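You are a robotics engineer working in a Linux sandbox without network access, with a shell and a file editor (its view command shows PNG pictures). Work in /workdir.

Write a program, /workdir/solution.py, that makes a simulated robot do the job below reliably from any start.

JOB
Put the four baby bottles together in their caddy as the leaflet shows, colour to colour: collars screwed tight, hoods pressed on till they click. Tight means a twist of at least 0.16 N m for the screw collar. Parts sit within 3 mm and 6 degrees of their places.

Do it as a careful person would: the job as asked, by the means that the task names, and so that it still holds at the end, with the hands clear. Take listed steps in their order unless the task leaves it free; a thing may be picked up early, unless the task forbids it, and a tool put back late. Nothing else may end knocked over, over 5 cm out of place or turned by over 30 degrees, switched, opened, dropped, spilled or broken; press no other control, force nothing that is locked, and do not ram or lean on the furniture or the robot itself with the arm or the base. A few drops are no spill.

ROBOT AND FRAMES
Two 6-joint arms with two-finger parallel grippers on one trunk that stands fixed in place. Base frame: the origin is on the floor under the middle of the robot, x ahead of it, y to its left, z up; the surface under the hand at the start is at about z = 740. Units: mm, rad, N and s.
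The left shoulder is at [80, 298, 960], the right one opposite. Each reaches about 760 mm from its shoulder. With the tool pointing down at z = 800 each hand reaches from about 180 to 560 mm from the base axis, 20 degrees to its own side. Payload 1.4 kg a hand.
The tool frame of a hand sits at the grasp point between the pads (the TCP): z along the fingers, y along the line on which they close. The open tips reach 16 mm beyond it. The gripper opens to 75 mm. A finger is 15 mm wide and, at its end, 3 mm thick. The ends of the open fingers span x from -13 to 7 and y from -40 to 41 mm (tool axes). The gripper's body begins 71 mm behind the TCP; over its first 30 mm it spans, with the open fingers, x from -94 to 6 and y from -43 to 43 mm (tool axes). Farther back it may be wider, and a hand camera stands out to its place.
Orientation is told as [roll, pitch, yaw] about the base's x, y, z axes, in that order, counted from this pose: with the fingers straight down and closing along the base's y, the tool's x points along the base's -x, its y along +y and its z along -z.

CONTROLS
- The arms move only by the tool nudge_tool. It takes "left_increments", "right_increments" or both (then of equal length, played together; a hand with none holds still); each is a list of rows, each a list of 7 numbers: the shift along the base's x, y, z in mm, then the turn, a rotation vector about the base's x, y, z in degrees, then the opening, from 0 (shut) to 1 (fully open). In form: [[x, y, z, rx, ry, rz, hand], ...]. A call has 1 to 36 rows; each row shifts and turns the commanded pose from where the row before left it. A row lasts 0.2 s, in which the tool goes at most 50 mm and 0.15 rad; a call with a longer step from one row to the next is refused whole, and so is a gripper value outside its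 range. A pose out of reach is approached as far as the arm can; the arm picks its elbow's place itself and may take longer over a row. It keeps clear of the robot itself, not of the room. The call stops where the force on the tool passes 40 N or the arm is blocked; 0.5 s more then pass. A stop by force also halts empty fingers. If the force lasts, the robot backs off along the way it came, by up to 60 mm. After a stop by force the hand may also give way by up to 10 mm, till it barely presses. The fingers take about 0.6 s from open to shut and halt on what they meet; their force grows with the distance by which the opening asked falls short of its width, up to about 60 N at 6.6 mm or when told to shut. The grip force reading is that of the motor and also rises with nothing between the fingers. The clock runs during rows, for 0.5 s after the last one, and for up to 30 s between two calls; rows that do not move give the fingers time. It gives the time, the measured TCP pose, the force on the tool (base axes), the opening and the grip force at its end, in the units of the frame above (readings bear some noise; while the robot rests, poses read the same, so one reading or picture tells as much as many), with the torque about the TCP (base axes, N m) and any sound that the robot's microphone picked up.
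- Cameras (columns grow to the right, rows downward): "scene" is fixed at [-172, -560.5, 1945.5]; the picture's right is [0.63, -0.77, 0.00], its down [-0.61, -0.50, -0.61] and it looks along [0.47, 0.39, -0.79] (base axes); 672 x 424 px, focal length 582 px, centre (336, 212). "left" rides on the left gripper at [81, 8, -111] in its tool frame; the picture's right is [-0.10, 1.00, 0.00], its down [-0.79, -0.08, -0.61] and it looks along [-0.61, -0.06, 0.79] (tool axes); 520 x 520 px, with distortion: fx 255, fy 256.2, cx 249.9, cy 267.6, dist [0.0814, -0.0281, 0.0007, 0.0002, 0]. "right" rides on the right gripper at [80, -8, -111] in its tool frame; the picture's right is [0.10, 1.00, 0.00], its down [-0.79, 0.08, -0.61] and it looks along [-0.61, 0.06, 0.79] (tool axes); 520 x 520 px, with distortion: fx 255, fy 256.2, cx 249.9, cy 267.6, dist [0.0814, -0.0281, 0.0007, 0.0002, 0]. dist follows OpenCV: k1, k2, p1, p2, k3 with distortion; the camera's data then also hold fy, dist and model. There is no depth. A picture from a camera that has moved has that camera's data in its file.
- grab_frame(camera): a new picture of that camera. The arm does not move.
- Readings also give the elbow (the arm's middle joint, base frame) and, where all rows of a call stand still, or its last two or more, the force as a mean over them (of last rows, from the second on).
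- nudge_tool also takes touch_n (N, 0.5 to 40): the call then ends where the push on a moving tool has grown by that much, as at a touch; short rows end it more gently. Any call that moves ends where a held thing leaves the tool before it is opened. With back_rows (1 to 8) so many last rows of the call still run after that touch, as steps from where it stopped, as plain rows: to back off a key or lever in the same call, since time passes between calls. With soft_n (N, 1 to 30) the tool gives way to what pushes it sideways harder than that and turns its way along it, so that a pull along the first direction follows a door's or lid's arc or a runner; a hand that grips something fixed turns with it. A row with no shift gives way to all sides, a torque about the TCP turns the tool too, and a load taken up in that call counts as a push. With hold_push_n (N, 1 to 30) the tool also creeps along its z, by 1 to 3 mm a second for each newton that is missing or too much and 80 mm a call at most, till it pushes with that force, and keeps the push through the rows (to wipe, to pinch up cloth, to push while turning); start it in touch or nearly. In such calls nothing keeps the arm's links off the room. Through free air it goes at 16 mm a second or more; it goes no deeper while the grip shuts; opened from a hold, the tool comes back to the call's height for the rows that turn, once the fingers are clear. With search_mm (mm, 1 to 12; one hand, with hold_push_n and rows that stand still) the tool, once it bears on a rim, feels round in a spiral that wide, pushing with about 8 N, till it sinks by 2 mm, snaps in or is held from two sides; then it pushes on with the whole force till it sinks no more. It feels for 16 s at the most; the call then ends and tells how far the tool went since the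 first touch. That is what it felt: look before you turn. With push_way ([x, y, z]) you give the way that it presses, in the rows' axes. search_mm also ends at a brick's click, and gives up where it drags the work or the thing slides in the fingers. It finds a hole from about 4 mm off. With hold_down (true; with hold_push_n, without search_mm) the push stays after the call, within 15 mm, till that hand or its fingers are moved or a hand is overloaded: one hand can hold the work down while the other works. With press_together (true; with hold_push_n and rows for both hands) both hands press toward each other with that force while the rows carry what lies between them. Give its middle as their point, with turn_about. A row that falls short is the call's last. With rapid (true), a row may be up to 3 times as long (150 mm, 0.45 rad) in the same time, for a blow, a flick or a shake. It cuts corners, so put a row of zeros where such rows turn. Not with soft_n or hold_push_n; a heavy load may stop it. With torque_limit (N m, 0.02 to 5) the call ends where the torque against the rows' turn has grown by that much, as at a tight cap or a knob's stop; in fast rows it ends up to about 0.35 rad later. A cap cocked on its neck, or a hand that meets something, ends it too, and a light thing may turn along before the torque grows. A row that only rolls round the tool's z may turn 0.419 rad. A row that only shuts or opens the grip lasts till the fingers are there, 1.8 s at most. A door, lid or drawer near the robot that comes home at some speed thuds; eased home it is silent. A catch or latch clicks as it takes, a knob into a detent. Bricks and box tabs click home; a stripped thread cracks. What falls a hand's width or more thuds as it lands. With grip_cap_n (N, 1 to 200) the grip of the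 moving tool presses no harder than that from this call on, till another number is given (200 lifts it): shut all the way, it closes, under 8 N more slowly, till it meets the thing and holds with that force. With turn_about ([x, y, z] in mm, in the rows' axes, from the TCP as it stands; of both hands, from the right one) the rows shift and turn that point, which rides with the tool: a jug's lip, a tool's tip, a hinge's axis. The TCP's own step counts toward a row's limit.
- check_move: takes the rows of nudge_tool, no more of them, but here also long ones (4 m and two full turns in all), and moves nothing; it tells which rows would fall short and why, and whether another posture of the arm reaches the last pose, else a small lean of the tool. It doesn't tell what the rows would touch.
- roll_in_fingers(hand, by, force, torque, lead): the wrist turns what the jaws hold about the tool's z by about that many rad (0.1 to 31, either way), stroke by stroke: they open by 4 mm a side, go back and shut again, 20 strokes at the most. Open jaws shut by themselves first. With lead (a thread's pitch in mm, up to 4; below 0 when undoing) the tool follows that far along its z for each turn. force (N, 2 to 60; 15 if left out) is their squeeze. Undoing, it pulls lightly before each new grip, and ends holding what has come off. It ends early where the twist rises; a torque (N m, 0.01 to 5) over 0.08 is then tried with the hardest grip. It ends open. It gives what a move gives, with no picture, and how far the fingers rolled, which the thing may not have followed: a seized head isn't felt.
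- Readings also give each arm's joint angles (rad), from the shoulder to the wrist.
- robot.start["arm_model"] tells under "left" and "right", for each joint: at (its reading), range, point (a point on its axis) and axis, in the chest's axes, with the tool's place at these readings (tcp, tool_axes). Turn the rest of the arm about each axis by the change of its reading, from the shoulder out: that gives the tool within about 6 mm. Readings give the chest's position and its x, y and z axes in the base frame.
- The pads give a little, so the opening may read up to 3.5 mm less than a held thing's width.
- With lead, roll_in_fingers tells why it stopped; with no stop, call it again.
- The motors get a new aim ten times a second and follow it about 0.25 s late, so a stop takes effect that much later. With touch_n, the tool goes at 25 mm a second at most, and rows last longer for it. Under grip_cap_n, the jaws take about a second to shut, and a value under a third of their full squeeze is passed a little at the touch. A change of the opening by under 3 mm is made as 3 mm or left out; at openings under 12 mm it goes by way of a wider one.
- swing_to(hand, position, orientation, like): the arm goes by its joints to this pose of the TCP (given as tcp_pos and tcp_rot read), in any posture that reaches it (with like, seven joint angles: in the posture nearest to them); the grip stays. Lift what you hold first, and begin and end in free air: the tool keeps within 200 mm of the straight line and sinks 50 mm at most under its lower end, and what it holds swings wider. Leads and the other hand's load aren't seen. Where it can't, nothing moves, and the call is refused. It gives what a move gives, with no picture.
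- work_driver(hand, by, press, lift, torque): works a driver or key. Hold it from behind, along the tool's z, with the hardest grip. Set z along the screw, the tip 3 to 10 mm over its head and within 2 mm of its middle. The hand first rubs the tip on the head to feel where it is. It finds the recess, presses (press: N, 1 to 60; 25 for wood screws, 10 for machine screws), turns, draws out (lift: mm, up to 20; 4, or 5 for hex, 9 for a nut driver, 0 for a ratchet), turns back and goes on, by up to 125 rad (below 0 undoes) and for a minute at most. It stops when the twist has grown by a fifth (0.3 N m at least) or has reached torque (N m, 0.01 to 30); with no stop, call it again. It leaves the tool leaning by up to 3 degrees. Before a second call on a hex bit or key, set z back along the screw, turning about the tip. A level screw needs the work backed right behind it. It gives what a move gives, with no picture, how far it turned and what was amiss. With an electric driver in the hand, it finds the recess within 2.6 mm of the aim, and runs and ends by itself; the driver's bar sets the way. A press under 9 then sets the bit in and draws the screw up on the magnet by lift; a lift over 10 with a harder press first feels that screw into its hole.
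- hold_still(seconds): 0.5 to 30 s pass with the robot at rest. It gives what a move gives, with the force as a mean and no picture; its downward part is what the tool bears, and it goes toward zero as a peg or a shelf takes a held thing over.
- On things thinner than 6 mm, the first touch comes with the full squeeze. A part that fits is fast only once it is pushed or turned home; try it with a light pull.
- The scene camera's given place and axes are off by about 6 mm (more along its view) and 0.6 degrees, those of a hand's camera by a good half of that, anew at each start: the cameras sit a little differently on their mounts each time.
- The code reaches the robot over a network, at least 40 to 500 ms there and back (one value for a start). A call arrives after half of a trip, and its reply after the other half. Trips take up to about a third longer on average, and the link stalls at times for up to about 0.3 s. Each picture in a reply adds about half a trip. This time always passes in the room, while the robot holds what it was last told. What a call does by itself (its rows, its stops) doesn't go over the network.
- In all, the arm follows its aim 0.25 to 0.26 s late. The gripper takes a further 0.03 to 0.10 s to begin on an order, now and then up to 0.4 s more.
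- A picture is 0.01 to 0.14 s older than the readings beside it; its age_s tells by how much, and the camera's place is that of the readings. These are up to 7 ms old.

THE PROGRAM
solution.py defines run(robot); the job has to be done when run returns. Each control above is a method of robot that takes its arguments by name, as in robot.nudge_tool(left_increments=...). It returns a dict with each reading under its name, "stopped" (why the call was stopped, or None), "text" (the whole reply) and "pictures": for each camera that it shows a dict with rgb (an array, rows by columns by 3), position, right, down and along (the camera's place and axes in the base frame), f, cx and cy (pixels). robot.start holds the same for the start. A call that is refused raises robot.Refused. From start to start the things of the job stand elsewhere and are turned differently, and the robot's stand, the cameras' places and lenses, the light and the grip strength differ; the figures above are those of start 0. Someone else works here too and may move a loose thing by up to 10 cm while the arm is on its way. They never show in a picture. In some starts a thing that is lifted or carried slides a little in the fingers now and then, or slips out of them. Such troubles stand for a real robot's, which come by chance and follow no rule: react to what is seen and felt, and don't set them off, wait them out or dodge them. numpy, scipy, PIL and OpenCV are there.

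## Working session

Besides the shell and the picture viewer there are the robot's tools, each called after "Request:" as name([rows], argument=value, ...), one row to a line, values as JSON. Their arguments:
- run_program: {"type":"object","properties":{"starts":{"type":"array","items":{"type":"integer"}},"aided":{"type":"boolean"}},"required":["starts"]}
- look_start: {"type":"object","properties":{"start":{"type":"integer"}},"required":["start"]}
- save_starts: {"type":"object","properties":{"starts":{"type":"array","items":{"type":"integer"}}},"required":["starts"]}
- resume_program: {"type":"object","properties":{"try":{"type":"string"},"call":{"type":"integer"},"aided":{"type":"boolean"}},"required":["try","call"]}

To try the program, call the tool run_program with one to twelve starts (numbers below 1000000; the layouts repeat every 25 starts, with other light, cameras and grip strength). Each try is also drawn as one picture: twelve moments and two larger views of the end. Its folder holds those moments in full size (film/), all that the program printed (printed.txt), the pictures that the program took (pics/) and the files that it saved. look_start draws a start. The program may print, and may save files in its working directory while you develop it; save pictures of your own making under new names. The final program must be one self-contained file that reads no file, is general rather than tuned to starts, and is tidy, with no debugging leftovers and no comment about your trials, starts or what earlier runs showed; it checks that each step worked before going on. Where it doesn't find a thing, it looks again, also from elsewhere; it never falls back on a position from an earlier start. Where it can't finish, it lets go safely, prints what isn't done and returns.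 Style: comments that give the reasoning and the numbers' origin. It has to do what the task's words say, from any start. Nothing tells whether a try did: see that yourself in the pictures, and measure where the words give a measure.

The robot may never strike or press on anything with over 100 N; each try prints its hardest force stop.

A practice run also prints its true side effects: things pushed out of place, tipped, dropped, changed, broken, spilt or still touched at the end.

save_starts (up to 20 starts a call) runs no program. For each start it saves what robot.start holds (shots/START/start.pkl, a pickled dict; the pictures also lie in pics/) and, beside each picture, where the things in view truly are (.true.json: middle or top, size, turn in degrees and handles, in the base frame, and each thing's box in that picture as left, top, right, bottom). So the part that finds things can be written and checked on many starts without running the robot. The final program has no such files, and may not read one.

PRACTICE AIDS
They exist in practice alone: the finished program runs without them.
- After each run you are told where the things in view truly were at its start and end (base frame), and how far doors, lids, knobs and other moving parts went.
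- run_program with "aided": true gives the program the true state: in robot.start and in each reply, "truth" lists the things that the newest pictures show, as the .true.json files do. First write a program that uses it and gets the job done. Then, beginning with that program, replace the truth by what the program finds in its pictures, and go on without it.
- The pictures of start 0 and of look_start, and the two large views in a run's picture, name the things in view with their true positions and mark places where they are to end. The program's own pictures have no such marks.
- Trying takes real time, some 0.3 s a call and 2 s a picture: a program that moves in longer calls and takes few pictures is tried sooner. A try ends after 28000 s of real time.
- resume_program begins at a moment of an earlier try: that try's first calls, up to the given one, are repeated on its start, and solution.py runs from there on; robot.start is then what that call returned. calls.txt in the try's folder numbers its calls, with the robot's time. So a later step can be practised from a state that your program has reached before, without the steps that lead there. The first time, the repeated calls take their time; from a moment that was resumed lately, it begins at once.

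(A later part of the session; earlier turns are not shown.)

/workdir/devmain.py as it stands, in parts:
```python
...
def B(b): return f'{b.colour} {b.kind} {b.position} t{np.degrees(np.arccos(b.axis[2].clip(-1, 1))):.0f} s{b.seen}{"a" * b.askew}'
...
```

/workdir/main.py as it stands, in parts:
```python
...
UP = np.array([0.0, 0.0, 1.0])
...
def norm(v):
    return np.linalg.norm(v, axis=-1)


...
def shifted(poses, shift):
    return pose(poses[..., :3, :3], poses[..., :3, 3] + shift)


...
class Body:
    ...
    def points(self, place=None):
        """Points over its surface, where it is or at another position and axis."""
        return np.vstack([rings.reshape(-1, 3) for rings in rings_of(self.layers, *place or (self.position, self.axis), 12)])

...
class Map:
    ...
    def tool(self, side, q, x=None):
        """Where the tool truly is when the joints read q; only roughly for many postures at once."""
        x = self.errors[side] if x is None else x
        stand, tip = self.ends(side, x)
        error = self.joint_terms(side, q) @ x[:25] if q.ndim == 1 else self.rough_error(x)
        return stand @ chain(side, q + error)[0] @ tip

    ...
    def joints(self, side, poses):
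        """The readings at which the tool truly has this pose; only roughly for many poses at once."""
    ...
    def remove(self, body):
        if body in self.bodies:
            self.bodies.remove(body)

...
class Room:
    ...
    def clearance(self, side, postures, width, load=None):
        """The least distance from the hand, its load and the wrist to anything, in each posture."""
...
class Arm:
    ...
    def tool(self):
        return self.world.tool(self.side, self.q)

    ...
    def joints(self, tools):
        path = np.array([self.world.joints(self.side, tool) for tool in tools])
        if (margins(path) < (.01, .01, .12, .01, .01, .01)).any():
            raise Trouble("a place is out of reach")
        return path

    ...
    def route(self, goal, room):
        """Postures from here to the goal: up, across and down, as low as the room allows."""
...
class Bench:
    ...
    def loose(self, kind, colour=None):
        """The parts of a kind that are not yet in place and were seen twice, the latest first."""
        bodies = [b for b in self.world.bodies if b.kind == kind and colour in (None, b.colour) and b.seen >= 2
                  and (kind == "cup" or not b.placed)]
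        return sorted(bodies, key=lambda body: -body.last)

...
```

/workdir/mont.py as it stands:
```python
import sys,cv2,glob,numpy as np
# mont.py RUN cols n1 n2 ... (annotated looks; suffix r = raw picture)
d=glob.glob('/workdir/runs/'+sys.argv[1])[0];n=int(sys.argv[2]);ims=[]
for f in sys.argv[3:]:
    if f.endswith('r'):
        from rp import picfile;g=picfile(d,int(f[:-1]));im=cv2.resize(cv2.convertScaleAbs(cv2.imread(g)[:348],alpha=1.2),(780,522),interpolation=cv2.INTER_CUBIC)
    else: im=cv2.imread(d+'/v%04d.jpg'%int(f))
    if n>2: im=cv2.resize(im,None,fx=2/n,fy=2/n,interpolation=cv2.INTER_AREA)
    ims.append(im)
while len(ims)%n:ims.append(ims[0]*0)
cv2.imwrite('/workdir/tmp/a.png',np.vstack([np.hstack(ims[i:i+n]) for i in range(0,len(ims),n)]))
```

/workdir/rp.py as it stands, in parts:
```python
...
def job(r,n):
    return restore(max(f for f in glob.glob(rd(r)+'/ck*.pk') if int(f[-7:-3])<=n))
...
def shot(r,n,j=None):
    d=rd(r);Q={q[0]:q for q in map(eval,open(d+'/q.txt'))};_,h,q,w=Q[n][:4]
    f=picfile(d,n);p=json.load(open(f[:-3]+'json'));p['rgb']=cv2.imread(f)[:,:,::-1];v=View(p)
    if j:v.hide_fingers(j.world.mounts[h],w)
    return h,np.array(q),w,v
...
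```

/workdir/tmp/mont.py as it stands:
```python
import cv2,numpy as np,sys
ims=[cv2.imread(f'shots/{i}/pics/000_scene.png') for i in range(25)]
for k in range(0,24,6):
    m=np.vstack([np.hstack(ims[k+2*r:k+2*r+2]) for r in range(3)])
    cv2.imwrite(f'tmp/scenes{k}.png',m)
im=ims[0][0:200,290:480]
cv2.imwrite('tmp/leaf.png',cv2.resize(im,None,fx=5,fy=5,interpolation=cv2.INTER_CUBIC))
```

View /workdir/tmp/a.png

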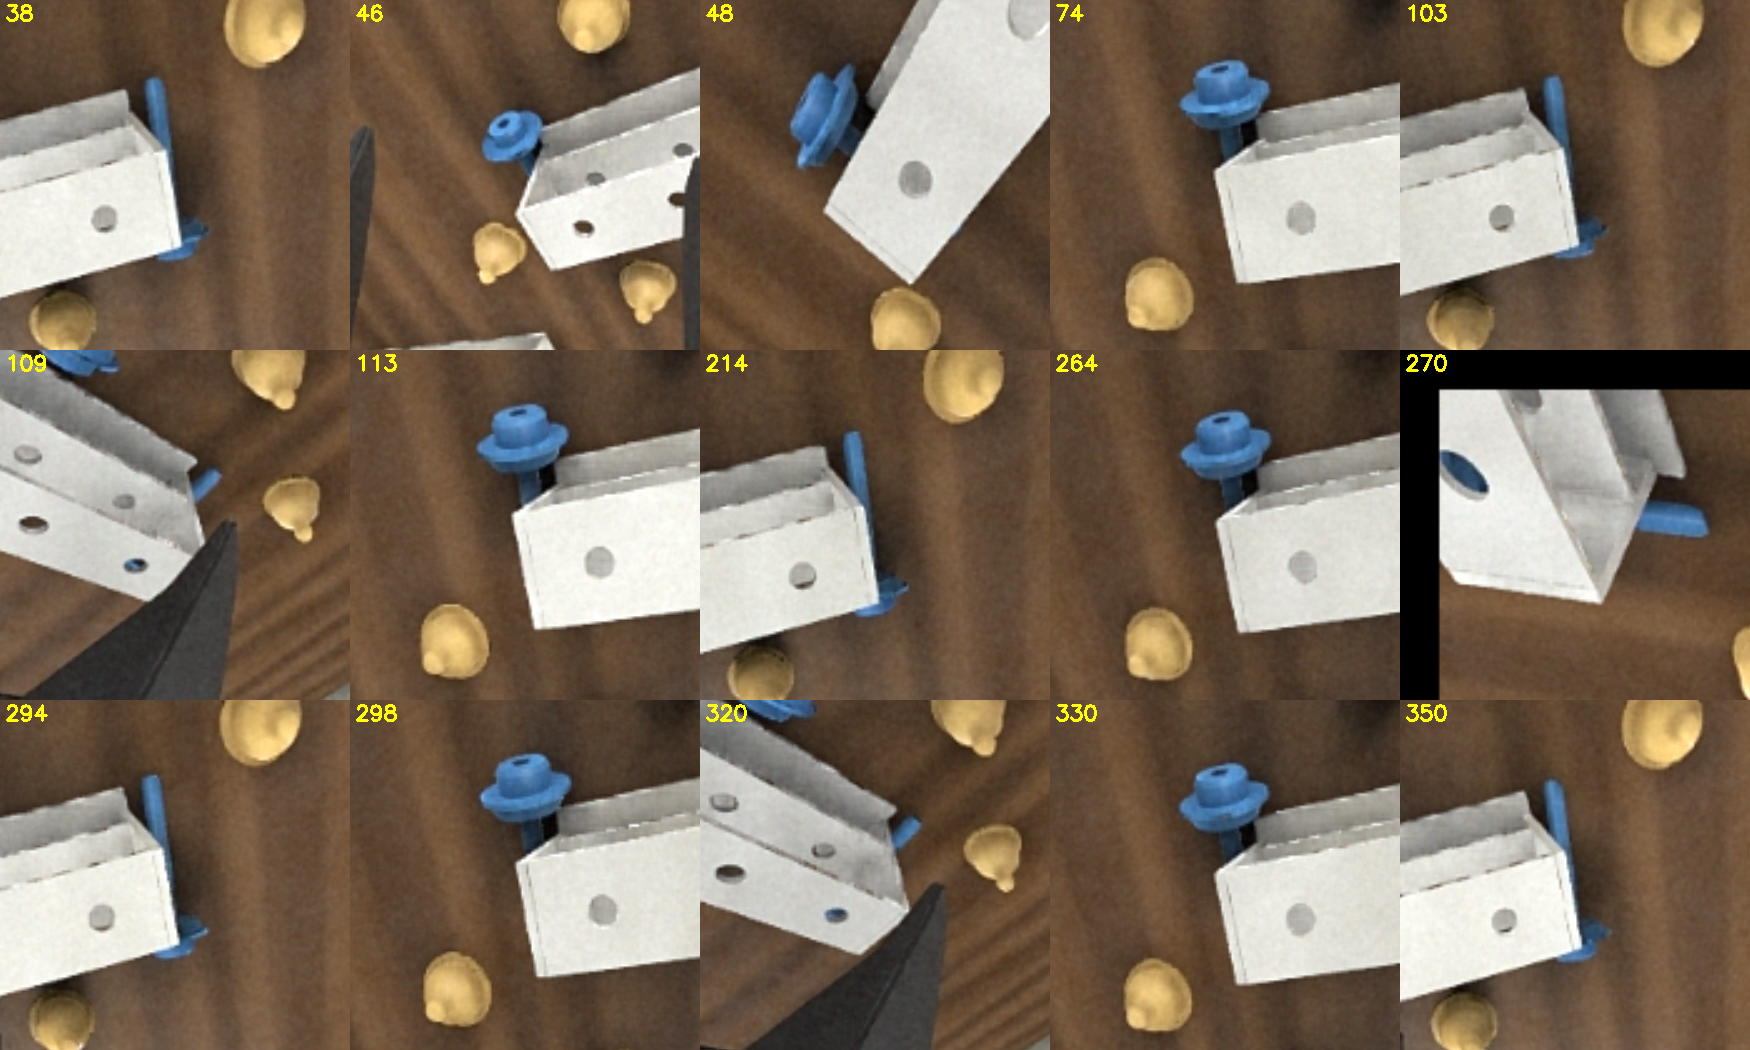

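```bash
cd /workdir && cat src/2_vision.py
```

```text
# --------------------------------------------------------------------------- pictures

# The hand cameras as the task gives them: place, and the picture's right and viewing way.
MOUNT = {side: pose(np.c_[right, cross(way, right), way], (80.5, 7.7 * sign, -110.5))
         for side, sign in SIDE.items()
         for right, way in [(unit(np.array([-.098 * sign, .9952, 0])), unit(np.array([-.609, -.06 * sign, .791])))]}
ROWS = 348                                          # under this row the gripper fills the picture
# A finger's outline as its camera sees it: x, depth behind the gripping face, z (tool axes).
FINGER = np.array([(-41, 0, -36.2), (-7.1, 0, 14.8), (6.5, 0, 14.8), (6.5, 2.7, 14.8), (9.4, 5.8, -15.7),
                   (9.4, 21.2, -52.5), (9.4, 23, -67)])


def finger_outline(sign, width):
    return FINGER * (1, sign, 1) + (0, sign * width / 2, 0)


def sample(image, pixels):
    pixels = pixels.astype(np.float32)
    return cv2.remap(image, pixels[..., 0], pixels[..., 1], cv2.INTER_LINEAR, borderMode=cv2.BORDER_REPLICATE)


def grow(mask, pixels):
    return cv2.dilate(mask, cv2.getStructuringElement(cv2.MORPH_ELLIPSE, (2 * pixels + 1,) * 2))


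def fill(canvas, pixels, value=1):
    """Paint the convex hull of these picture points, to a sixteenth of a pixel."""
    hull = cv2.convexHull(np.rint(np.clip(pixels, -2000, 2000) * 16).astype(np.int32))
    cv2.fillConvexPoly(canvas, hull, value, shift=4)


class View:
    """A hand camera's picture with its lens and colour masks.  Points are in the camera's axes."""

    def __init__(self, picture):
        image = picture["rgb"].astype(np.float32)
        grey = image[425:515, 170:340].reshape(-1, 3).mean(0)       # the gripper's housing
        self.image = np.ascontiguousarray(image[:ROWS] * (grey.mean() / grey), np.float32)
        hsv = cv2.cvtColor(cv2.GaussianBlur(self.image, (0, 0), .7) / 255, cv2.COLOR_RGB2HSV)
        hue, saturation, value = cv2.split(hsv)
        self.masks, self.soft = {}, {}
        for colour, (h0, h1, s0, s1, v0) in BANDS.items():
            mask = (hue > h0) & (hue < h1) & (saturation > s0) & (saturation <= s1) & (value > v0)
            self.masks[colour] = cv2.morphologyEx(mask.astype(np.uint8), cv2.MORPH_OPEN, np.ones((3, 3), np.uint8))
            self.soft[colour] = cv2.GaussianBlur(self.masks[colour].astype(np.float32), (0, 0), .8)
        self.pale = ((saturation < .22) & (value > .2)).astype(np.uint8)
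        self.wood = ((hue > 12) & (hue < 34) & (saturation > .25) & (value > .1)).astype(np.uint8)
        self.focal = np.array([picture["f"], picture["fy"]], float)
        self.centre = np.array([picture["cx"], picture["cy"]], float)
        self.dist = np.array(picture["dist"], float)
        self.hidden = self.blank()
        self.squeeze = np.zeros(3)                  # the line along which a soft part is squeezed
        self.in_rack = None                         # the camera's pose in the drying rack's axes, if that is known

    def blank(self):
        return np.zeros(self.image.shape[:2], np.uint8)

    def project(self, points):
        flat = points[..., :2] / np.maximum(points[..., 2:], 1.0)
        x, y = flat[..., 0], flat[..., 1]
        r2 = np.minimum(x * x + y * y, 2.6)         # the lens formula folds back beyond the corners
        k1, k2, p1, p2 = self.dist[:4]
        gain = 1 + k1 * r2 + k2 * r2 * r2
        return np.stack([x * gain + 2 * p1 * x * y + p2 * (r2 + 2 * x * x),
                         y * gain + 2 * p2 * x * y + p1 * (r2 + 2 * y * y)], -1) * self.focal + self.centre

    def squeezed(self, mount, share):
        """This view for a soft part that the fingers have squeezed to a share of its width."""
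        view, warp = copy.copy(self), inverse(mount) @ np.diag([1, share, 1, 1]) @ mount
        view.project, view.squeeze = lambda points: self.project(apply(warp, points)), mount[1, :3]
        return view

    def rays(self, pixels):
        pixels = np.asarray(pixels, float)
        rays = np.concatenate([(pixels - self.centre) / self.focal, np.ones(pixels.shape[:-1] + (1,))], -1)
        for _ in range(4):
            rays[..., :2] += (pixels - self.project(rays)) / self.focal
        return rays

    def hide_fingers(self, mount, width):
        self.hidden = self.blank()
        for sign in (-1, 1):
            corners = finger_outline(sign, width)
            pixels = self.project(apply(inverse(mount), np.vstack([corners, corners[0] + (0, 0, -40)])))
            fill(self.hidden, pixels[[0, 1, 2, 3, 4]])
            fill(self.hidden, pixels[[0, 4, 5, 6, 7]])
        self.hidden = grow(self.hidden, 3)

    def shows(self, pixels):
        """Which picture points lie inside the picture and beside the fingers."""
        x, y = pixels[..., 0], pixels[..., 1]
        rows, columns = self.hidden.shape
        inside = (x > 3) & (y > 3) & (x < columns - 4) & (y < rows - 4)
        return inside & (self.hidden[(y * inside + .5).astype(int), (x * inside + .5).astype(int)] == 0)

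    def behind_rack(self, points):
        """Which points are hidden by the rack's top plate or by one of its two end walls."""
        hidden = np.zeros(len(points), bool)
        if self.in_rack is not None:
            eye, rays = self.in_rack[:3, 3], points @ self.in_rack[:3, :3].T
            for axis, level in (2, RACK[2] - 2), (0, RACK[0] - 2), (0, 2 - RACK[0]):
                share = (level - eye[axis]) / (rays[:, axis] + 1e-9)
                hidden |= (share > 0) & (share < 1) & (abs(eye + share[:, None] * rays) < RACK + 2).all(1)
        return hidden


def find_mount(side, views, width):
    """Where the camera truly sits on its hand, from the fingers' edges.

    The fingers stand still in the pictures while the room moves, so the mean picture shows
    them sharp and dark against an even ground.
    """
    view = views[0]
    red = cv2.GaussianBlur(np.mean([v.image[..., 0] for v in views], 0), (0, 0), .8)
    points, ways, signs = [], [], []
    for sign in (-1, 1):
        corners = finger_outline(sign, width)
        for a, b, count in zip(corners, corners[1:], (14, 5, 3, 8, 10)):
            points.append(a + np.linspace(.15, .85, count)[:, None] * (b - a))
            ways.append(np.tile(unit(b - a), (count, 1)))
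            signs += [sign] * count
    points, ways, signs = np.vstack(points), np.vstack(ways), np.array(signs)[:, None]

    def mount(x):
        return pose(turn(x[3:]) @ MOUNT[side][:3, :3], MOUNT[side][:3, 3] + x[:3])

    def seen(x, points=points):
        return view.project(apply(inverse(mount(x)), points))

    spread = np.array([3, 3, 3, .006, .006, .006])   # the task's figures for a hand camera
    x = np.zeros(6)
    for reach in (16, 10, 5, 3, 2):
        pixels = seen(x)
        outward = unit(seen(x, points + ways) - pixels)[:, ::-1] * (1, -1) * signs
        steps = np.arange(-reach, reach + .1, .25)
        rise = np.maximum(np.diff(sample(red, pixels[:, None] + steps[:, None] * outward[:, None]), axis=1), 0) ** 4
        middles = steps[:-1] + .125
        rise *= abs(middles - middles[rise.argmax(1), None]) < 1.6
        edge = pixels + outward * (rise @ middles / (rise.sum(1) + 1e-9))[:, None]
        x = least_squares(lambda x: np.r_[((seen(x) - edge) * outward).sum(1) / (.12 * reach + .2), x / spread],
                          x, loss="soft_l1", x_scale=spread).x
    return mount(x)


# --------------------------------------------------------------------------- outlines

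WHOLE = (-np.inf, np.inf)


class Solid:
    """One part at a pose in the camera's axes."""

    def __init__(self, kind, colour, position, axis, span=WHOLE):
        self.kind, self.colour, self.profile = kind, colour, PROFILES[kind]
        self.span = span                            # the heights between which the part is plain to see
        self.pose = along(position, axis)
        self.eye = -position @ self.pose[:3, :3]    # the camera in the part's own axes
        bottom, top = self.profile[[0, -1], 1]
        self.middle = position + axis * (bottom + top) / 2
        self.size = np.hypot(RADIUS[kind], (top - bottom) / 2)

    def meets(self, rays, until=np.inf):
        """Which rays from the camera enter the solid before `until` times their length."""
        return self.meets_own(rays @ self.pose[:3, :3], until)

    def meets_own(self, rays, until=np.inf):
        # Along a ray, (distance from the axis)^2 - (a cone's radius)^2 is a parabola in t.
        lower, upper = self.profile[:-1], self.profile[1:]
        rising = upper[:, 1] - lower[:, 1] > 1e-6
        (r0, z0), (r1, z1), eye = lower[rising].T, upper[rising].T, self.eye
        vz = np.where(abs(rays[:, 2:]) < 1e-6, 1e-6, rays[:, 2:])
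        t0, t1 = (z0 - eye[2]) / vz, (z1 - eye[2]) / vz
        first, last = np.maximum(np.minimum(t0, t1), 0), np.minimum(np.maximum(t0, t1), until)
        slope = (r1 - r0) / (z1 - z0)
        radius, growth = r0 + slope * (eye[2] - z0), slope * vz
        a = (rays[:, :2] ** 2).sum(1)[:, None] - growth ** 2
        b = (rays[:, :2] @ eye[:2])[:, None] - radius * growth
        c = eye[:2] @ eye[:2] - radius ** 2
        vertex = np.clip(-b / np.where(abs(a) < 1e-9, 1e-9, a), first, last)
        least = np.minimum.reduce([(a * t + 2 * b) * t + c for t in (first, last, vertex)])
        return ((least < 0) & (first <= last)).any(1)

    def outline(self, step):
        """Points, about `step` apart, where the part's colour ends, and the outward normals there."""
        eye, profile = self.eye, self.profile
        off_axis, towards = np.hypot(eye[0], eye[1]), np.arctan2(eye[1], eye[0])

        def ring(radius, height, angles, tangent=None):
            c, s = np.cos(angles), np.sin(angles)
            points = np.stack([radius * c, radius * s, height + 0 * c], 1)
            way = np.stack([-s, c, 0 * c] if tangent is None else [tangent[0] * c, tangent[0] * s, tangent[1] + 0 * c], 1)
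            normals = unit(cross(way, points - eye))
            return points, normals * np.sign(normals[:, 0] * c + normals[:, 1] * s)[:, None]

        def circle(radius, height):
            count = max(8, int(2 * np.pi * radius / step))
            return ring(radius, height, towards + (np.arange(count) + .5) * 2 * np.pi / count)

        pieces = [circle(*corner) for corner in profile[1:-2 if self.kind == "bottle" else -1]]
        for (radius, height), (dr, dz) in zip(profile[1:-2], np.diff(profile[1:-1], axis=0)):
            grazing = (radius * dz + (eye[2] - height) * dr) / (off_axis * dz + 1e-9)
            if abs(grazing) < 1:                    # the two lines along which the view grazes a cone
                count = max(1, int(np.hypot(dr, dz) / step))
                share = np.tile((np.arange(count) + .5) / count, 2)
                angles = towards + np.repeat([-1, 1], count) * np.arccos(grazing)
                pieces.append(ring(radius + share * dr, height + share * dz, angles, (dr, dz)))
        points, normals = (np.vstack(piece) for piece in zip(*pieces))
        keep = ~self.meets_own(points + .12 * normals - eye)
        pieces = [(points[keep], normals[keep])]
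        rims = RIMS.get(self.kind, [])
        for radius, height in rims:
            points, normals = circle(radius, height)
            keep = np.full(len(points), eye[2] > height + 10)
            if len(rims) == 1:                      # the far half of the sleeve's top is behind the clear part
                keep = points[:, :2] @ eye[:2] > 1.15 * radius ** 2
                normals = -normals * np.sign(normals[:, 2:])
            for other_radius, other_height in rims:
                if other_height != height:          # of a hole, only what is seen through both rims
                    through = eye + (points - eye) * (other_height - eye[2]) / (height - eye[2])
                    keep &= norm(through[:, :2]) < other_radius
            pieces.append((points[keep], -normals[keep]))
        points, normals = (np.vstack(piece) for piece in zip(*pieces))
        keep = (points[:, 2] > self.span[0]) & (points[:, 2] < self.span[1])
        return apply(self.pose, points[keep]), normals[keep] @ self.pose[:3, :3].T

    def circles(self, view, circles):
        radius, height = np.array(circles).T[..., None]
        angles = np.linspace(0, 2 * np.pi, 28, endpoint=False)
        points = np.stack([radius * np.cos(angles), radius * np.sin(angles), height + 0 * angles], -1)
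        return view.project(apply(self.pose, points))

    def paint(self, view, canvas, value=1):
        rings = self.circles(view, self.profile[1:-1])
        for a, b, (_, top) in zip(rings, rings[1:], self.profile[2:]):
            if top > self.span[0]:
                fill(canvas, np.vstack([a, b]), value)

    def template(self, view):
        """The pixels that show the part's colour when nothing else is in the way."""
        canvas = view.blank()
        self.paint(view, canvas)
        if self.kind == "bottle" and self.eye[2] > 0:
            Solid("clear", None, self.pose[:3, 3], self.pose[:3, 2]).paint(view, canvas, 0)
        elif self.kind in RIMS and self.eye[2] > HEIGHT[self.kind]:
            upper, lower = view.blank(), view.blank()
            for hole, ring in zip((upper, lower), self.circles(view, RIMS[self.kind])):
                fill(hole, ring)
            canvas &= 1 - (upper & lower)
        return canvas & (1 - view.hidden)


def solids_of(layers, position, axis, span=WHOLE):
    """The solids of a part or a stack, given as layers of (kind, colour, height)."""
    layers = layers + [("clear", None, height) for kind, _, height in layers if kind == "bottle"]
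    return [Solid(kind, colour, position + height * axis, axis, span) for kind, colour, height in layers]


def open_outline(view, solid, others):
    """The outline of a solid without what is hidden or stands before its own colour."""
    distance = norm(solid.middle)
    points, normals = solid.outline(max(1.5, 2.5 * distance / view.focal[0]))
    keep = view.shows(view.project(points)) & (points[:, 2] > 20) & ~view.behind_rack(points)
    points, normals = points[keep], normals[keep]
    inner, outer = (points + sign * 1.5 * distance / view.focal[0] * normals for sign in (-1, 1))
    hidden, alike, veiled = np.zeros((3, len(points)), bool)
    for other in others:
        apart = norm(unit(other.middle) - unit(solid.middle))
        if other is solid or not len(points) or apart > solid.size / distance + other.size / norm(other.middle):
            continue
        if other.kind == "clear" and solid.kind == "bottle" and norm(other.pose[:3, 3] - solid.pose[:3, 3]) < 1:
            veiled = other.meets(outer)             # the milky wall pales what lies behind the sleeve's top
            hidden |= other.meets(inner, 1 - 12 / distance)
            continue
        # 3 mm short of the point, so that a part does not hide what it touches.
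        hidden |= other.meets(inner, 1 - 3 / distance) | other.meets(outer, 1 - 3 / distance)
        if other.colour == solid.colour:
            alike |= other.meets(outer)
    keep = ~hidden & (veiled | ~alike)
    return points[keep], normals[keep]


def find_edges(view, colour, points, normals, reach):
    """How far (pixels) outside each outline point the colour ends; nan where it does not."""
    pixels = view.project(points)
    ways = view.project(points + .2 * normals) - pixels
    scale, ways = norm(ways) / .2, unit(ways)
    steps = np.arange(-reach, reach + .1, .5)
    inside = sample(view.soft[colour], pixels[:, None] + steps[:, None] * ways[:, None]) >= .5
    leaves = inside[:, :-1] & ~inside[:, 1:]
    offset = steps[np.where(leaves, abs(steps[:-1] + .25), np.inf).argmin(1)] + .25
    # The mask's border depends on the band; the steepest change of colour does not.
    near = np.arange(-2.5, 2.6, .5)
    for _ in range(2):
        line = sample(view.image, pixels[:, None] + (offset[:, None] + near)[..., None] * ways[:, None])
        contrast = line[:, -1] - line[:, 0]
        slope = np.maximum((np.diff(line, axis=1) * contrast[:, None]).sum(2), 0) ** 2
        offset = offset + np.clip(slope @ (near[:-1] + .25) / (slope.sum(1) + 1e-9), -1.5, 1.5)
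    found = leaves.any(1) & (norm(contrast) > 14) & view.shows(pixels + offset[:, None] * ways)
    return np.where(found, offset, np.nan), scale


class Sighting:
    """A fitted outline: the pose in the camera's axes and what it tells, as rows @ change = values.

    The change is a shift and a turn of the part; rows and values have unit noise.
    """

    def __init__(self, position, axis, rows, values, support, count):
        self.position, self.axis, self.rows, self.values = position, axis, rows, values
        self.support, self.count = support, count

    def blur(self, shift, tilt):
        """Allow for a shape that is known only to so many mm and rad."""
        own = np.linalg.cholesky(np.eye(5) + self.rows * np.repeat([shift, tilt], 3) ** 2 @ self.rows.T)
        self.rows, self.values = np.linalg.solve(own, self.rows), np.linalg.solve(own, self.values)

    def misfit(self, position, axis):
        return self.values - self.rows @ np.r_[position - self.position, swing(self.axis, axis)]


def sight(view, layers, position, axis, others, covariance, reach, span=WHOLE):
    """Fit a part's outline to the picture from a guess with this covariance; None if it is not there."""
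    start, stiffness = (position, axis), inverse(covariance)
    reaches = [r for r in (12, 9, 6, 4, 3) if r <= reach] + [2.5, 2]
    for step, reach in enumerate(reaches):
        if step % 2 == 0:                           # between these steps the points ride with the part
            solids = solids_of(layers, position, axis, span)
            # A cup's wall mirrors the white base, so it is used only while there is nothing better.
            outlines = [(s.colour, *open_outline(view, s, others + solids)) for s in solids
                        if s.colour and (s.kind != "cup" or len(layers) == 1)]
            outlines = [outline for outline in outlines if len(outline[1])]
            if sum(len(points) for _, points, _ in outlines) < 14:
                return None
        offsets, scale = np.hstack([find_edges(view, *outline, reach) for outline in outlines])
        found = np.isfinite(offsets)
        if found.sum() < 12:
            return None
        points, normals = (np.vstack(column)[found] for column in list(zip(*outlines))[1:])
        offsets, scale = offsets[found], scale[found]
        # Two more unknowns would else pass for nearness: blur widens the whole outline, and how far
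        # a soft part is squeezed is known only to 3 per cent.
        squeeze = (normals @ view.squeeze) * ((points - position) @ view.squeeze)
        rows = np.c_[np.c_[normals, cross(points - position, normals), squeeze] * scale[:, None], np.ones(len(scale))]
        prior = np.diag(np.r_[np.zeros(6), 1 / .03, 1 / np.hypot(.2, .1 * np.median(scale))] ** 2)
        prior[:6, :6] = stiffness
        drift = np.r_[position - start[0], swing(start[1], axis), 0, 0]
        change = np.zeros(8)
        for _ in range(3):
            # Neighbouring points err alike: an outline counts as 30 points of 0.4 px at the most.
            weights = min(1, 30 / len(rows)) / .4 ** 2 / (1 + ((offsets - rows @ change) / (reach / 3.5)) ** 2)
            information, pull = rows.T @ (rows * weights[:, None]), rows.T @ (weights * offsets)
            change = np.linalg.solve(information + prior, pull - prior @ drift)
        fitted, rotation = (position, axis), turn(change[3:6])
        outlines = [(c, (p - position) @ rotation.T + position + change[:3], n @ rotation.T) for c, p, n in outlines]
        position, axis = position + change[:3], rotation @ axis
    good = abs(offsets - rows @ change) < 1.1
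    ways = normals[good]
    if good.sum() < max(12, .5 * len(found)) or np.linalg.eigvalsh(ways.T @ ways)[1] < 1.5:
        return None
    share = information[:6, 6:] @ inverse((information + prior)[6:, 6:])
    strengths, directions = np.linalg.eigh(information[:6, :6] - share @ information[6:, :6])
    strengths, directions = np.sqrt(np.maximum(strengths[1:], 1e-9)), directions[:, 1:].T  # the spin is not seen
    return Sighting(*fitted, directions * strengths[:, None], directions @ (pull[:6] - share @ pull[6:]) / strengths,
                    good.sum() / len(found), good.sum())
```

```bash
cd /workdir && W=230 ./lg 053_start14 440 475; W=230 ./lg 053_start14 842 853;  grep -n "^(46[3-6]," runs/053_start14/a.txt | cut -c1-200
```

```text
 440 782 look l n5 sig [0.2 0.3 0.2] load ok in [11. -0.1 19.3] a-41.4 w25.2 at [553.5 41.2 860.6] T [-0.2 -0.6 -0.6] tilt 2 0.94/59 0.94/59 | +pink bottle [553.1 41.3 747.3] t0 s52 T [-5.1 -0.3 0.7] tilt 0
 444 786 look l n7 | +pink bottle [553.1 41.3 747.3] t0 s53 T [-5.1 -0.3 0.7] tilt 0 | Xtan teat [553.5 41.2 848.8] t0 s1a T [13.5 4.5 6.8] tilt 23
 444 786 == fit teat real 562 wait 419
 444 786 search
 446 790 look l n8
 446 790 == fit teat real 569 wait 421
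 446 790 seated False [5.4 -1.3 107.2] tan teat [558.4 39.9 854.5] t21 s2a
 446 790 inspect [558.4 39.9 854.5]
 448 794 look l n7
 450 798 look l n6
 450 798 seated False [4.6 -0.8 107.9] tan teat [557.7 40.5 855.2] t21 s4a
 450 798 search
 451 803 take grip 4.5 lean 42.0 open 52 cost 0.4 0.5 seat [553.2 122.7 848.9]
 451 803 approach right tan teat [620.6 -459.6 740.5] t0 s13 q [-37. 94. 145. -2. 123. -39.]
 453 807 look r n1 | +tan teat [620.6 -459.6 740.5] t0 s14 T [0.4 -0.4 -0.5] tilt 0
 456 812 look r n1 | +tan teat [620.6 -459.5 740.5] t0 s15 T [0.4 -0.5 -0.5] tilt 0
 458 816 look r n0 | -tan teat [620.6 -459.5 740.5] t0 s15 T [0.4 -0.5 -0.5] tilt 0
 461 820 look r n0 | -tan teat [620.6 -459.5 740.5] t0 s15 T [0.4 -0.5 -0.5] tilt 0
 462 822 shut 28.0 3.6
 463 824 line [0.6 1. -83.5] w 25.6
 464 824 look r n0 load ok in [11.8 -0.1 20.8] a-39.5 w25.6 at [622. -458.4 759.1] T [-0. -0.6 -0.1] tilt 0 0.99/66 0.99/66 | Xtan teat [620.6 -459.5 740.5] t0 s15 T [1.4 0.5 18.5] tilt 0
 464 824 put q [72. 102. 84. 44. 150. -7.]
 465 830 !! stopped in row 28 (right hand): the force on the tool passed its limit at 40 N (the readings are from after the stop); the commanded pose is now the measured one []
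 465 830 TROUBLE the right arm stopped: stopped in row 28 (right hand): the force on the tool passed its limit at 40 N (the readings are from after the stop); the commanded pose is now the measured one
 466 830 look r n0 sig [1.1 1.1 1.6] load ok in [5.6 -0.4 26.4] a-14.4 w25.4 at [546.1 121.1 850.] T [-15.8 -14.5 -12.5] tilt 55 - 0.89/58 | -teal bottle [553.2 122.7 747.4] t0 s41 T [0.1 0.2 0.6] tilt 1
 466 830 put q [107. 100. 133. -3. 156. -0.]
 466 830 TROUBLE a place is out of reach
 467 830 TROUBLE the caddy is not where it was
 467 830 find_caddy
 470 837 look r n8 sig [0.8 0.3 0.3] sig [0.3 0.3 0.3] load ok in [4.8 -0.4 26.6] a-11.1 w25.4 at [525. -102.5 968.] T [-2.4 -2.4 5.6] tilt 48 0.94/65 0.95/54 | +teal bottle [553.2 122.7 747.4] t0 s42 T [-0.2 -0.7 0.6] tilt 0 | +p
 470 837 caddy [549.7 -0.9] -92.0 home [34.6 4.3]
 471 837 look r n2 sig [0.8 0.4 0.4] sig [0.3 0.3 0.4] load ok in [4.9 -0.4 26.6] a-11.3 w25.4 at [524.8 -102.7 967.] T [-6.5 -4.2 -1.6] tilt 47 0.97/65 1.00/55 | -teal bottle [553.2 122.6 747.4] t0 s42 T [-0.2 -0.6 0.6] tilt 0 | 
 471 837 put q [80. 51. 235. -53. 156. -0.]
 473 843 look r n4 load ok in [4.9 -0.5 26.6] a-11.2 w25.2 at [367.8 -6.6 761.4] T [-2. -2. 5.5] tilt 31 0.93/63 0.96/45
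 842 1584 look r n5 | -yellow collar [547.6 -41.5 837.7] t0 s7 T [-2.6 -1.5 0.3] tilt 0
 844 1589 shut 53.6 58.0
 845 1590 press 12.0 4 F [1.8, 1.1, 11.3] M [-0.02, 0.17, -0.06] tcp [546.6 -47.8 854.4] w 53.6
 846 1598 press 12 33 F [-6.0, -5.3, 7.9] M [0.14, -0.06, 0.14] tcp [541.9 -36.5 853.8] w 53.6
 847 1599 press 8.0 3 F [5.5, 5.4, 2.2] M [0.08, 0.1, 0.05] tcp [545. -36.6 859.7] w 53.6
 849 1601 twist None {} yellow collar [547.6 -41.5 837.7] t0 s7 T [-2.6 -1.5 0.3] tilt 0
 850 1603 !! stopped in row 5 (right hand): the force on the tool passed its limit at 40 N (the readings are from after the stop); the commanded pose is now the measured one []
 850 1603 stroke right lean 18.0 deg 48 N 22
 850 1603 approach right yellow collar [547.6 -41.5 837.7] t0 s7 q [49. 103. 73. 99. 142. -42.]
 853 1609 look r n9 | +yellow collar [548.2 -43.8 837.1] t0 s8 
298:(463, 'right', 4, [-0.36621, 0.89221, 1.4244, 0.04267, 1.22377, -0.39787], [-0.363, 0.897, 1.447, 0.026, 1.225, -0.396], [-0.00101, 0.00726, -0.01743, 0.00735, -0.00225, -0.00082], False, False, [
299:(465, 'right', 28, [0.723, 1.176, 0.459, 0.789, 1.497, -0.066], [0.723, 1.176, 0.459, 0.789, 1.497, -0.066], [-0.00101, 0.00726, -0.01743, 0.00735, -0.00225, -0.00082], False, True, [0.72174, 1.15
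```

```bash
cd /workdir && W=200 ./lg 053_start21 300 392 'take|approach|TROUBLE|settle|shut|make|aside'; W=200 ./lg 053_start19 284 300; W=200 ./lg 053_start12 43 62 
```

```text
 305 554 settle 5 off [3.6 -3.3 4.9]
 311 564 TROUBLE the left arm stopped: something is in the way
 320 584 TROUBLE the left arm stopped: something is in the way
 328 598 TROUBLE the left arm stopped: something is in the way
 335 615 settle 3 off [1.4 -0.3 1.9]
 338 620 TROUBLE the left arm stopped: something is in the way
 347 640 TROUBLE the left arm stopped: something is in the way
 355 653 take grip 55 lean 18.0 open 75 cost 0.1 0.1 seat [511.8 48.4 748.5]
 355 653 approach left yellow bottle [518.1 327.6 740.] t0 s2 q [-7. 73. 149. 61. 142. -45.]
 364 668 shut 51.7 21.8
 374 688 settle 4 off [-1. 0.6 -1.9]
 378 695 settle 3 off [-0.2 -0.2 -0.4]
 384 704 take grip 2.7 lean -24.0 open 36 cost 0.6 0.5 seat [544. 208.4 848.1]
 384 704 approach left blue vent [467.5 -223.8 762.2] t76 s20 q [100. 119. 101. 7. 194. 33.]
 388 714 TROUBLE the blue vent is not where it was
 287 519 look l n7 | +teal bottle [470. 32.2 747.9] t0 s11 T [4. 0.8 0.1] tilt 0 | +blue vent [469.8 31.6 847.6] t0 s2 T [4.2 0.4 0.7] tilt 0
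 287 519 == fit vent real 391 wait 280
 287 519 seated True [-0.2 -0.6 99.7] blue vent [469.8 31.6 847.6] t0 s2
 287 519 seated True [-0.2 -0.6 99.7] blue vent [469.8 31.6 847.6] t0 s2
 287 519 == fit vent real 391 wait 280
 287 519 == fit teat real 391 wait 280
 287 519 search
 288 525 take grip 4.5 lean 6.0 open 52 cost 0.1 0.0 seat [473.5 -133.1 849.1]
 288 525 approach right tan teat [381.8 -107.5 740.4] t0 s30 q [61. 67. 182. 54. 148. -95.]
 290 531 look r n4 | +tan teat [381.8 -107.5 740.4] t0 s31 T [3.2 0.5 -0.4] tilt 0
 292 534 look r n3 | +tan teat [381.8 -107.5 740.4] t0 s32 T [3.2 0.5 -0.4] tilt 0
 294 537 look r n2 | +tan teat [381.8 -107.5 740.4] t0 s33 T [3.2 0.5 -0.4] tilt 0
 297 541 look r n2 | +tan teat [381.8 -107.5 740.4] t0 s34 T [3.2 0.5 -0.4] tilt 0
 298 544 shut 24.3 0.5
 298 544 TROUBLE the fingers closed to 24 mm on the tan teat
 44 100 look r n6
 44 100 found {'bottle': 4, 'vent': 4, 'teat': 4, 'collar': 4, 'hood': 4} 24
 44 100 == fit bottle real 67 wait 42
 44 100 search
 44 100 == caddy [486.7 -91.5] [504, 494, 458, 435]
 44 100 == fit bottle real 68 wait 42
 44 100 search
 44 100 take grip 55 lean 12.0 open 75 cost 0.0 0.0 seat [486.6 -50.7 747.8]
 44 100 approach right pink bottle [358.9 72.4 740.1] t0 s6 q [91. 88. 120. 84. 156. -1.]
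 46 107 look r n7 | +pink bottle [358.9 72.5 740.2] t0 s7 T [-3.9 1.5 -0.2] tilt 0
 48 111 look r n7 | +pink bottle [358.9 72.5 740.2] t0 s8 T [-3.9 1.5 -0.2] tilt 0
 50 114 look r n6 | +pink bottle [358.9 72.6 740.2] t0 s9 T [-3.9 1.4 -0.2] tilt 0
 52 118 look r n6 | +pink bottle [359. 72.6 740.2] t0 s10 T [-4. 1.4 -0.2] tilt 0
 54 121 look r n6 | +pink bottle [359. 72.6 740.2] t0 s11 T [-4. 1.4 -0.2] tilt 0
 55 124 shut 53.5 24.2
 56 125 line [-1. -1.2 9.6] w 53.1
 57 125 look r n6 load ok in [13. 0.1 71.6] a-12.1 w53.1 at [358.1 70.7 756.1] T [-3.4 1.7 -0.1] tilt 1 0.93/132 0.95/133 | Xpink bottle [359. 72.6 740.2] t0 s11 T [-4.3 -0.1 15.8] tilt 1
 57 125 put q [54. 95. 105. 93. 158. 2.]
 59 129 look r n6 sig [0.1 0.1 0.2] load ok in [10.5 -0.7 85.1] a-5.9 w53.1 at [491.6 -49.7 774.5] T [-7.1 -1. -4.5] tilt 1 - 0.83/59 | +pink cup [486.5 -50.5 739.8] t0 s14 T [-4.5 1.5 0.2] tilt 0
 59 129 TROUBLE a place is out of reach
 60 129 look r n6 sig [0.1 0.1 0.2] load ok in [10.9 -0.8 85.8] a-6.2 w53.1 at [491.2 -49.8 773.7] T [-6.8 -0.9 -3.7] tilt 1 0.77/55 0.81/56 | +pink cup [486.4 -50.4 739.8] t0 s15 T [-4.4 1.4 0.2] til
 60 129 put q [89. 83. 130. 80. 156. -1.]
 62 135 look r n6 load ok in [14.6 -0.9 86.5] a-9.5 w53.1 at [351.1 59.3 764.5] T [1.6 2.5 -2.4] tilt 4 0.88/115 0.93/121
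```

```bash
cd /workdir && cat > tmp/i3.py <<'EOF'
from rp import *
r='053_start14';j=job(r,464);h,q,w,v=shot(r,464,j)
arm=j.arms[h];arm.q=q;arm.width=w;arm.opening=0
b=min(j.loose('teat'),key=lambda b:norm(b.position-(620,-459,740)))
j.world.remove(b)
class Ld:pass
l=Ld();l.body=b;a=np.radians(-39.5);l.inside=(np.array([11.8,0,20.8]),np.array([np.sin(a),0,-np.cos(a)]));arm.load=l
room=j.room()
T=j.world.tool(h,np.array([.72,1.02,.84,.44,1.5,-.07]))
goal=j.world.joints(h,shifted(T,30*UP));print(goal)
path=arm.route(goal,room)
load=b.points(l.inside)
for i,q in enumerate(path):
    T=j.world.tool(h,q)
    print(i+1,q,T[:3,3],room.clearance(h,q[None],w,load))
print(j.world.tool(h,np.array([0.723, 1.176, 0.459, 0.789, 1.497, -0.066]))[:3,3])
print([B(b) for b in j.world.bodies if b.position[2]>780])
EOF
./py tmp/i3.py;  grep -n "^(46[3-6]," runs/053_start14/a.txt | cut -c1-400;./py mont.py 053_start14 3 450 464 466 470 
```

```text
[ 0.72  1.02  0.72  0.56  1.5  -0.07]
1 [-0.36  0.89  1.42  0.06  1.23 -0.4 ] [ 619.64 -458.28  792.33] [27.95]
2 [-0.36  0.87  1.39  0.11  1.23 -0.4 ] [ 622.56 -459.3   807.86] [30.]
3 [-0.36  0.84  1.33  0.2   1.23 -0.4 ] [ 625.82 -460.39  832.94] [30.]
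4 [-0.36  0.8   1.25  0.31  1.23 -0.4 ] [ 627.49 -460.83  866.5 ] [30.]
5 [-0.36  0.77  1.18  0.42  1.23 -0.4 ] [ 626.15 -460.14  900.05] [30.]
6 [-0.36  0.73  1.11  0.53  1.23 -0.4 ] [ 621.89 -458.35  933.31] [30.]
7 [-0.35  0.71  1.05  0.61  1.23 -0.39] [ 620.02 -448.37  957.74] [30.]
8 [-0.28  0.72  1.02  0.62  1.25 -0.37] [ 631.16 -416.7   957.76] [30.]
9 [-0.22  0.74  1.    0.62  1.26 -0.35] [ 640.35 -384.41  957.77] [30.]
10 [-0.16  0.75  0.98  0.63  1.28 -0.33] [ 647.57 -351.62  957.77] [30.]
11 [-0.09  0.76  0.96  0.63  1.29 -0.32] [ 652.79 -318.46  957.76] [30.]
12 [-0.03  0.77  0.94  0.64  1.31 -0.3 ] [ 656.02 -285.05  957.74] [30.]
13 [ 0.03  0.79  0.92  0.64  1.32 -0.28] [ 657.25 -251.51  957.71] [30.]
14 [ 0.09  0.8   0.89  0.65  1.34 -0.26] [ 656.49 -217.95  957.67] [30.]
15 [ 0.15  0.81  0.87  0.65  1.36 -0.24] [ 653.74 -184.5   957.62] [30.]
16 [ 0.21  0.82  0.85  0.66  1.37 -0.22] [ 649.04 -151.27  957.57] [30.]
17 [ 0.27  0.83  0.83  0.66  1.39 -0.2 ] [ 642.39 -118.37  957.51] [30.]
18 [ 0.33  0.85  0.81  0.67  1.4  -0.19] [633.84 -85.92 957.44] [30.]
19 [ 0.39  0.86  0.79  0.68  1.42 -0.17] [623.42 -54.02 957.37] [30.]
20 [ 0.45  0.87  0.77  0.68  1.43 -0.15] [611.17 -22.78 957.3 ] [30.]
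21 [ 0.51  0.88  0.75  0.69  1.45 -0.13] [597.14   7.71 957.23] [30.]
22 [ 0.57  0.89  0.72  0.69  1.46 -0.11] [581.39  37.34 957.15] [30.]
23 [ 0.63  0.91  0.7   0.7   1.48 -0.1 ] [563.96  66.02 957.08] [30.]
24 [ 0.69  0.92  0.68  0.7   1.49 -0.08] [544.94  93.67 957.  ] [30.]
25 [ 0.72  0.95  0.68  0.67  1.5  -0.07] [538.59 111.62 942.3 ] [30.]
26 [ 0.72  0.99  0.7   0.61  1.5  -0.07] [544.23 116.35 921.07] [30.]
27 [ 0.72  1.01  0.71  0.58  1.5  -0.07] [547.26 118.88 908.18] [27.]
28 [ 0.72  1.02  0.72  0.56  1.5  -0.07] [548.9  120.25 900.61] [18.]
[538.5  114.58 875.31]
['tan teat [558.44  39.94 854.46] t21 s2a']
298:(463, 'right', 4, [-0.36621, 0.89221, 1.4244, 0.04267, 1.22377, -0.39787], [-0.363, 0.897, 1.447, 0.026, 1.225, -0.396], [-0.00101, 0.00726, -0.01743, 0.00735, -0.00225, -0.00082], False, False, [-0.36621, 0.90252, 1.42743, 0.0293, 1.22377, -0.39787])
299:(465, 'right', 28, [0.723, 1.176, 0.459, 0.789, 1.497, -0.066], [0.723, 1.176, 0.459, 0.789, 1.497, -0.066], [-0.00101, 0.00726, -0.01743, 0.00735, -0.00225, -0.00082], False, True, [0.72174, 1.15815, 0.3954, 0.78624, 1.50194, -0.06706])
```

```bash
cd /workdir && W=200 ./lg 053_start21 205 356 'take|approach|TROUBLE|settle|shut|make|aside|put'; cat tmp/h3.py; ./py tmp/h3.py 053_start21:305 053_start15:169 2>&1 | tail -40
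```

```text
 211 378 settle 5 off [0.9 -0.8 2.]
 215 385 settle 3 off [0.2 -0.1 -0.8]
 230 411 settle 5 off [-0.8 0.6 -2.8]
 241 432 settle 5 off [0.6 0.9 -0.6]
 247 443 settle 5 off [-1.4 0.6 -1.5]
 253 454 settle 5 off [-0.9 0.5 -1.1]
 262 471 settle 5 off [1.1 -0.9 2.2]
 268 482 settle 5 off [-1.3 -0.3 -2.6]
 274 494 settle 5 off [-1. -0.2 -0.]
 279 503 settle 4 off [0.3 -0.3 0.1]
 287 519 settle 5 off [1.9 -2.9 3.7]
 293 531 settle 5 off [2.4 -1.8 4.3]
 299 542 settle 5 off [2.3 -2.4 3.6]
 305 554 settle 5 off [3.6 -3.3 4.9]
 311 564 TROUBLE the left arm stopped: something is in the way
 313 567 put q [-66. 44. 235. -62. 157. -1.]
 320 584 TROUBLE the left arm stopped: something is in the way
 322 586 put q [-18. 47. 231. -60. 163. 4.]
 328 598 TROUBLE the left arm stopped: something is in the way
 330 600 put q [98. 53. 218. -54. 149. -4.]
 335 615 settle 3 off [1.4 -0.3 1.9]
 338 620 TROUBLE the left arm stopped: something is in the way
 340 623 put q [-5. 52. 222. -56. 163. 4.]
 347 640 TROUBLE the left arm stopped: something is in the way
 355 653 take grip 55 lean 18.0 open 75 cost 0.1 0.1 seat [511.8 48.4 748.5]
 355 653 approach left yellow bottle [518.1 327.6 740.] t0 s2 q [-7. 73. 149. 61. 142. -45.]
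from rp import *
np.set_printoptions(precision=0,suppress=True,linewidth=170)
for r in sys.argv[1:]:
    run,n=r.split(':');n=int(n);j=job(run,n-3);print('--',r)
    b=min((b for b in j.world.bodies if not b.placed),key=lambda b:0)
    A=[a for a in map(eval,open(rd(run)+'/a.txt')) if n-6<=a[0]<n]
    for a in A:
        side=a[1];aim,q,sag=np.array(a[3]),np.array(a[4]),np.array(a[5])
        T=j.world.tool(side,q);G=j.world.tool(side,aim-sag)
        b=min((b for b in j.world.bodies),key=lambda b:norm(b.position-T[:3,3]));room=j.room(b)
        print(a[0],side[0],a[2],'tcp',T[:3,3],'err',T[:3,3]-G[:3,3],'dq',1000*(q-aim+sag),'sag',1000*sag,'clear',room.clearance(side,q[None],50))
-- 053_start21:305
299 l 8 tcp [512.  47. 852.] err [ 2. -2.  4.] dq [ 1. -1. -7. -4. -3. -0.] sag [-3.  8. 20. 20. 16. -6.] clear [26.]
301 l 8 tcp [512.  47. 852.] err [ 3. -3.  5.] dq [  2.  -3.   1. -23.   1.   2.] sag [-4.  9. 20. 20. 17. -6.] clear [26.]
302 l 8 tcp [513.  47. 852.] err [ 3. -4.  5.] dq [  2.   0. -13.  -3.  -1.   2.] sag [-5. 10. 19. 20. 16. -7.] clear [26.]
303 l 8 tcp [512.  48. 852.] err [ 3. -2.  5.] dq [ -0.  -5.  -1. -16.  -1.   4.] sag [-6. 10. 20. 20. 17. -8.] clear [26.]
304 l 8 tcp [513.  48. 852.] err [ 3. -2.  5.] dq [ -0.  -2.  -6. -12.  -1.   2.] sag [ -6.  12.  20.  20.  17. -10.] clear [26.]
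-- 053_start15:169
164 l 11 tcp [776. 322. 836.] err [ 2. -1.  3.] dq [ 1.  2. -8. -2.  0.  1.] sag [ 2. -5.  3. -8. -3. -1.] clear [30.]
166 l 11 tcp [796. 321. 808.] err [-1. -0. -5.] dq [  1.  14. -15.   9.   3.   1.] sag [ 1. -6.  7. -7. -3. -2.] clear [13.]
167 l 8 tcp [799. 323. 818.] err [2. 1. 6.] dq [ -1.   5. -27.  16.   3.   2.] sag [  1. -13.  14. -12.  -4.  -2.] clear [21.]
168 l 8 tcp [800. 323. 819.] err [3. 1. 7.] dq [ -2.   3. -22.   6.  -3.  -1.] sag [  2. -16.  20. -20.  -5.  -3.] clear [21.]
```

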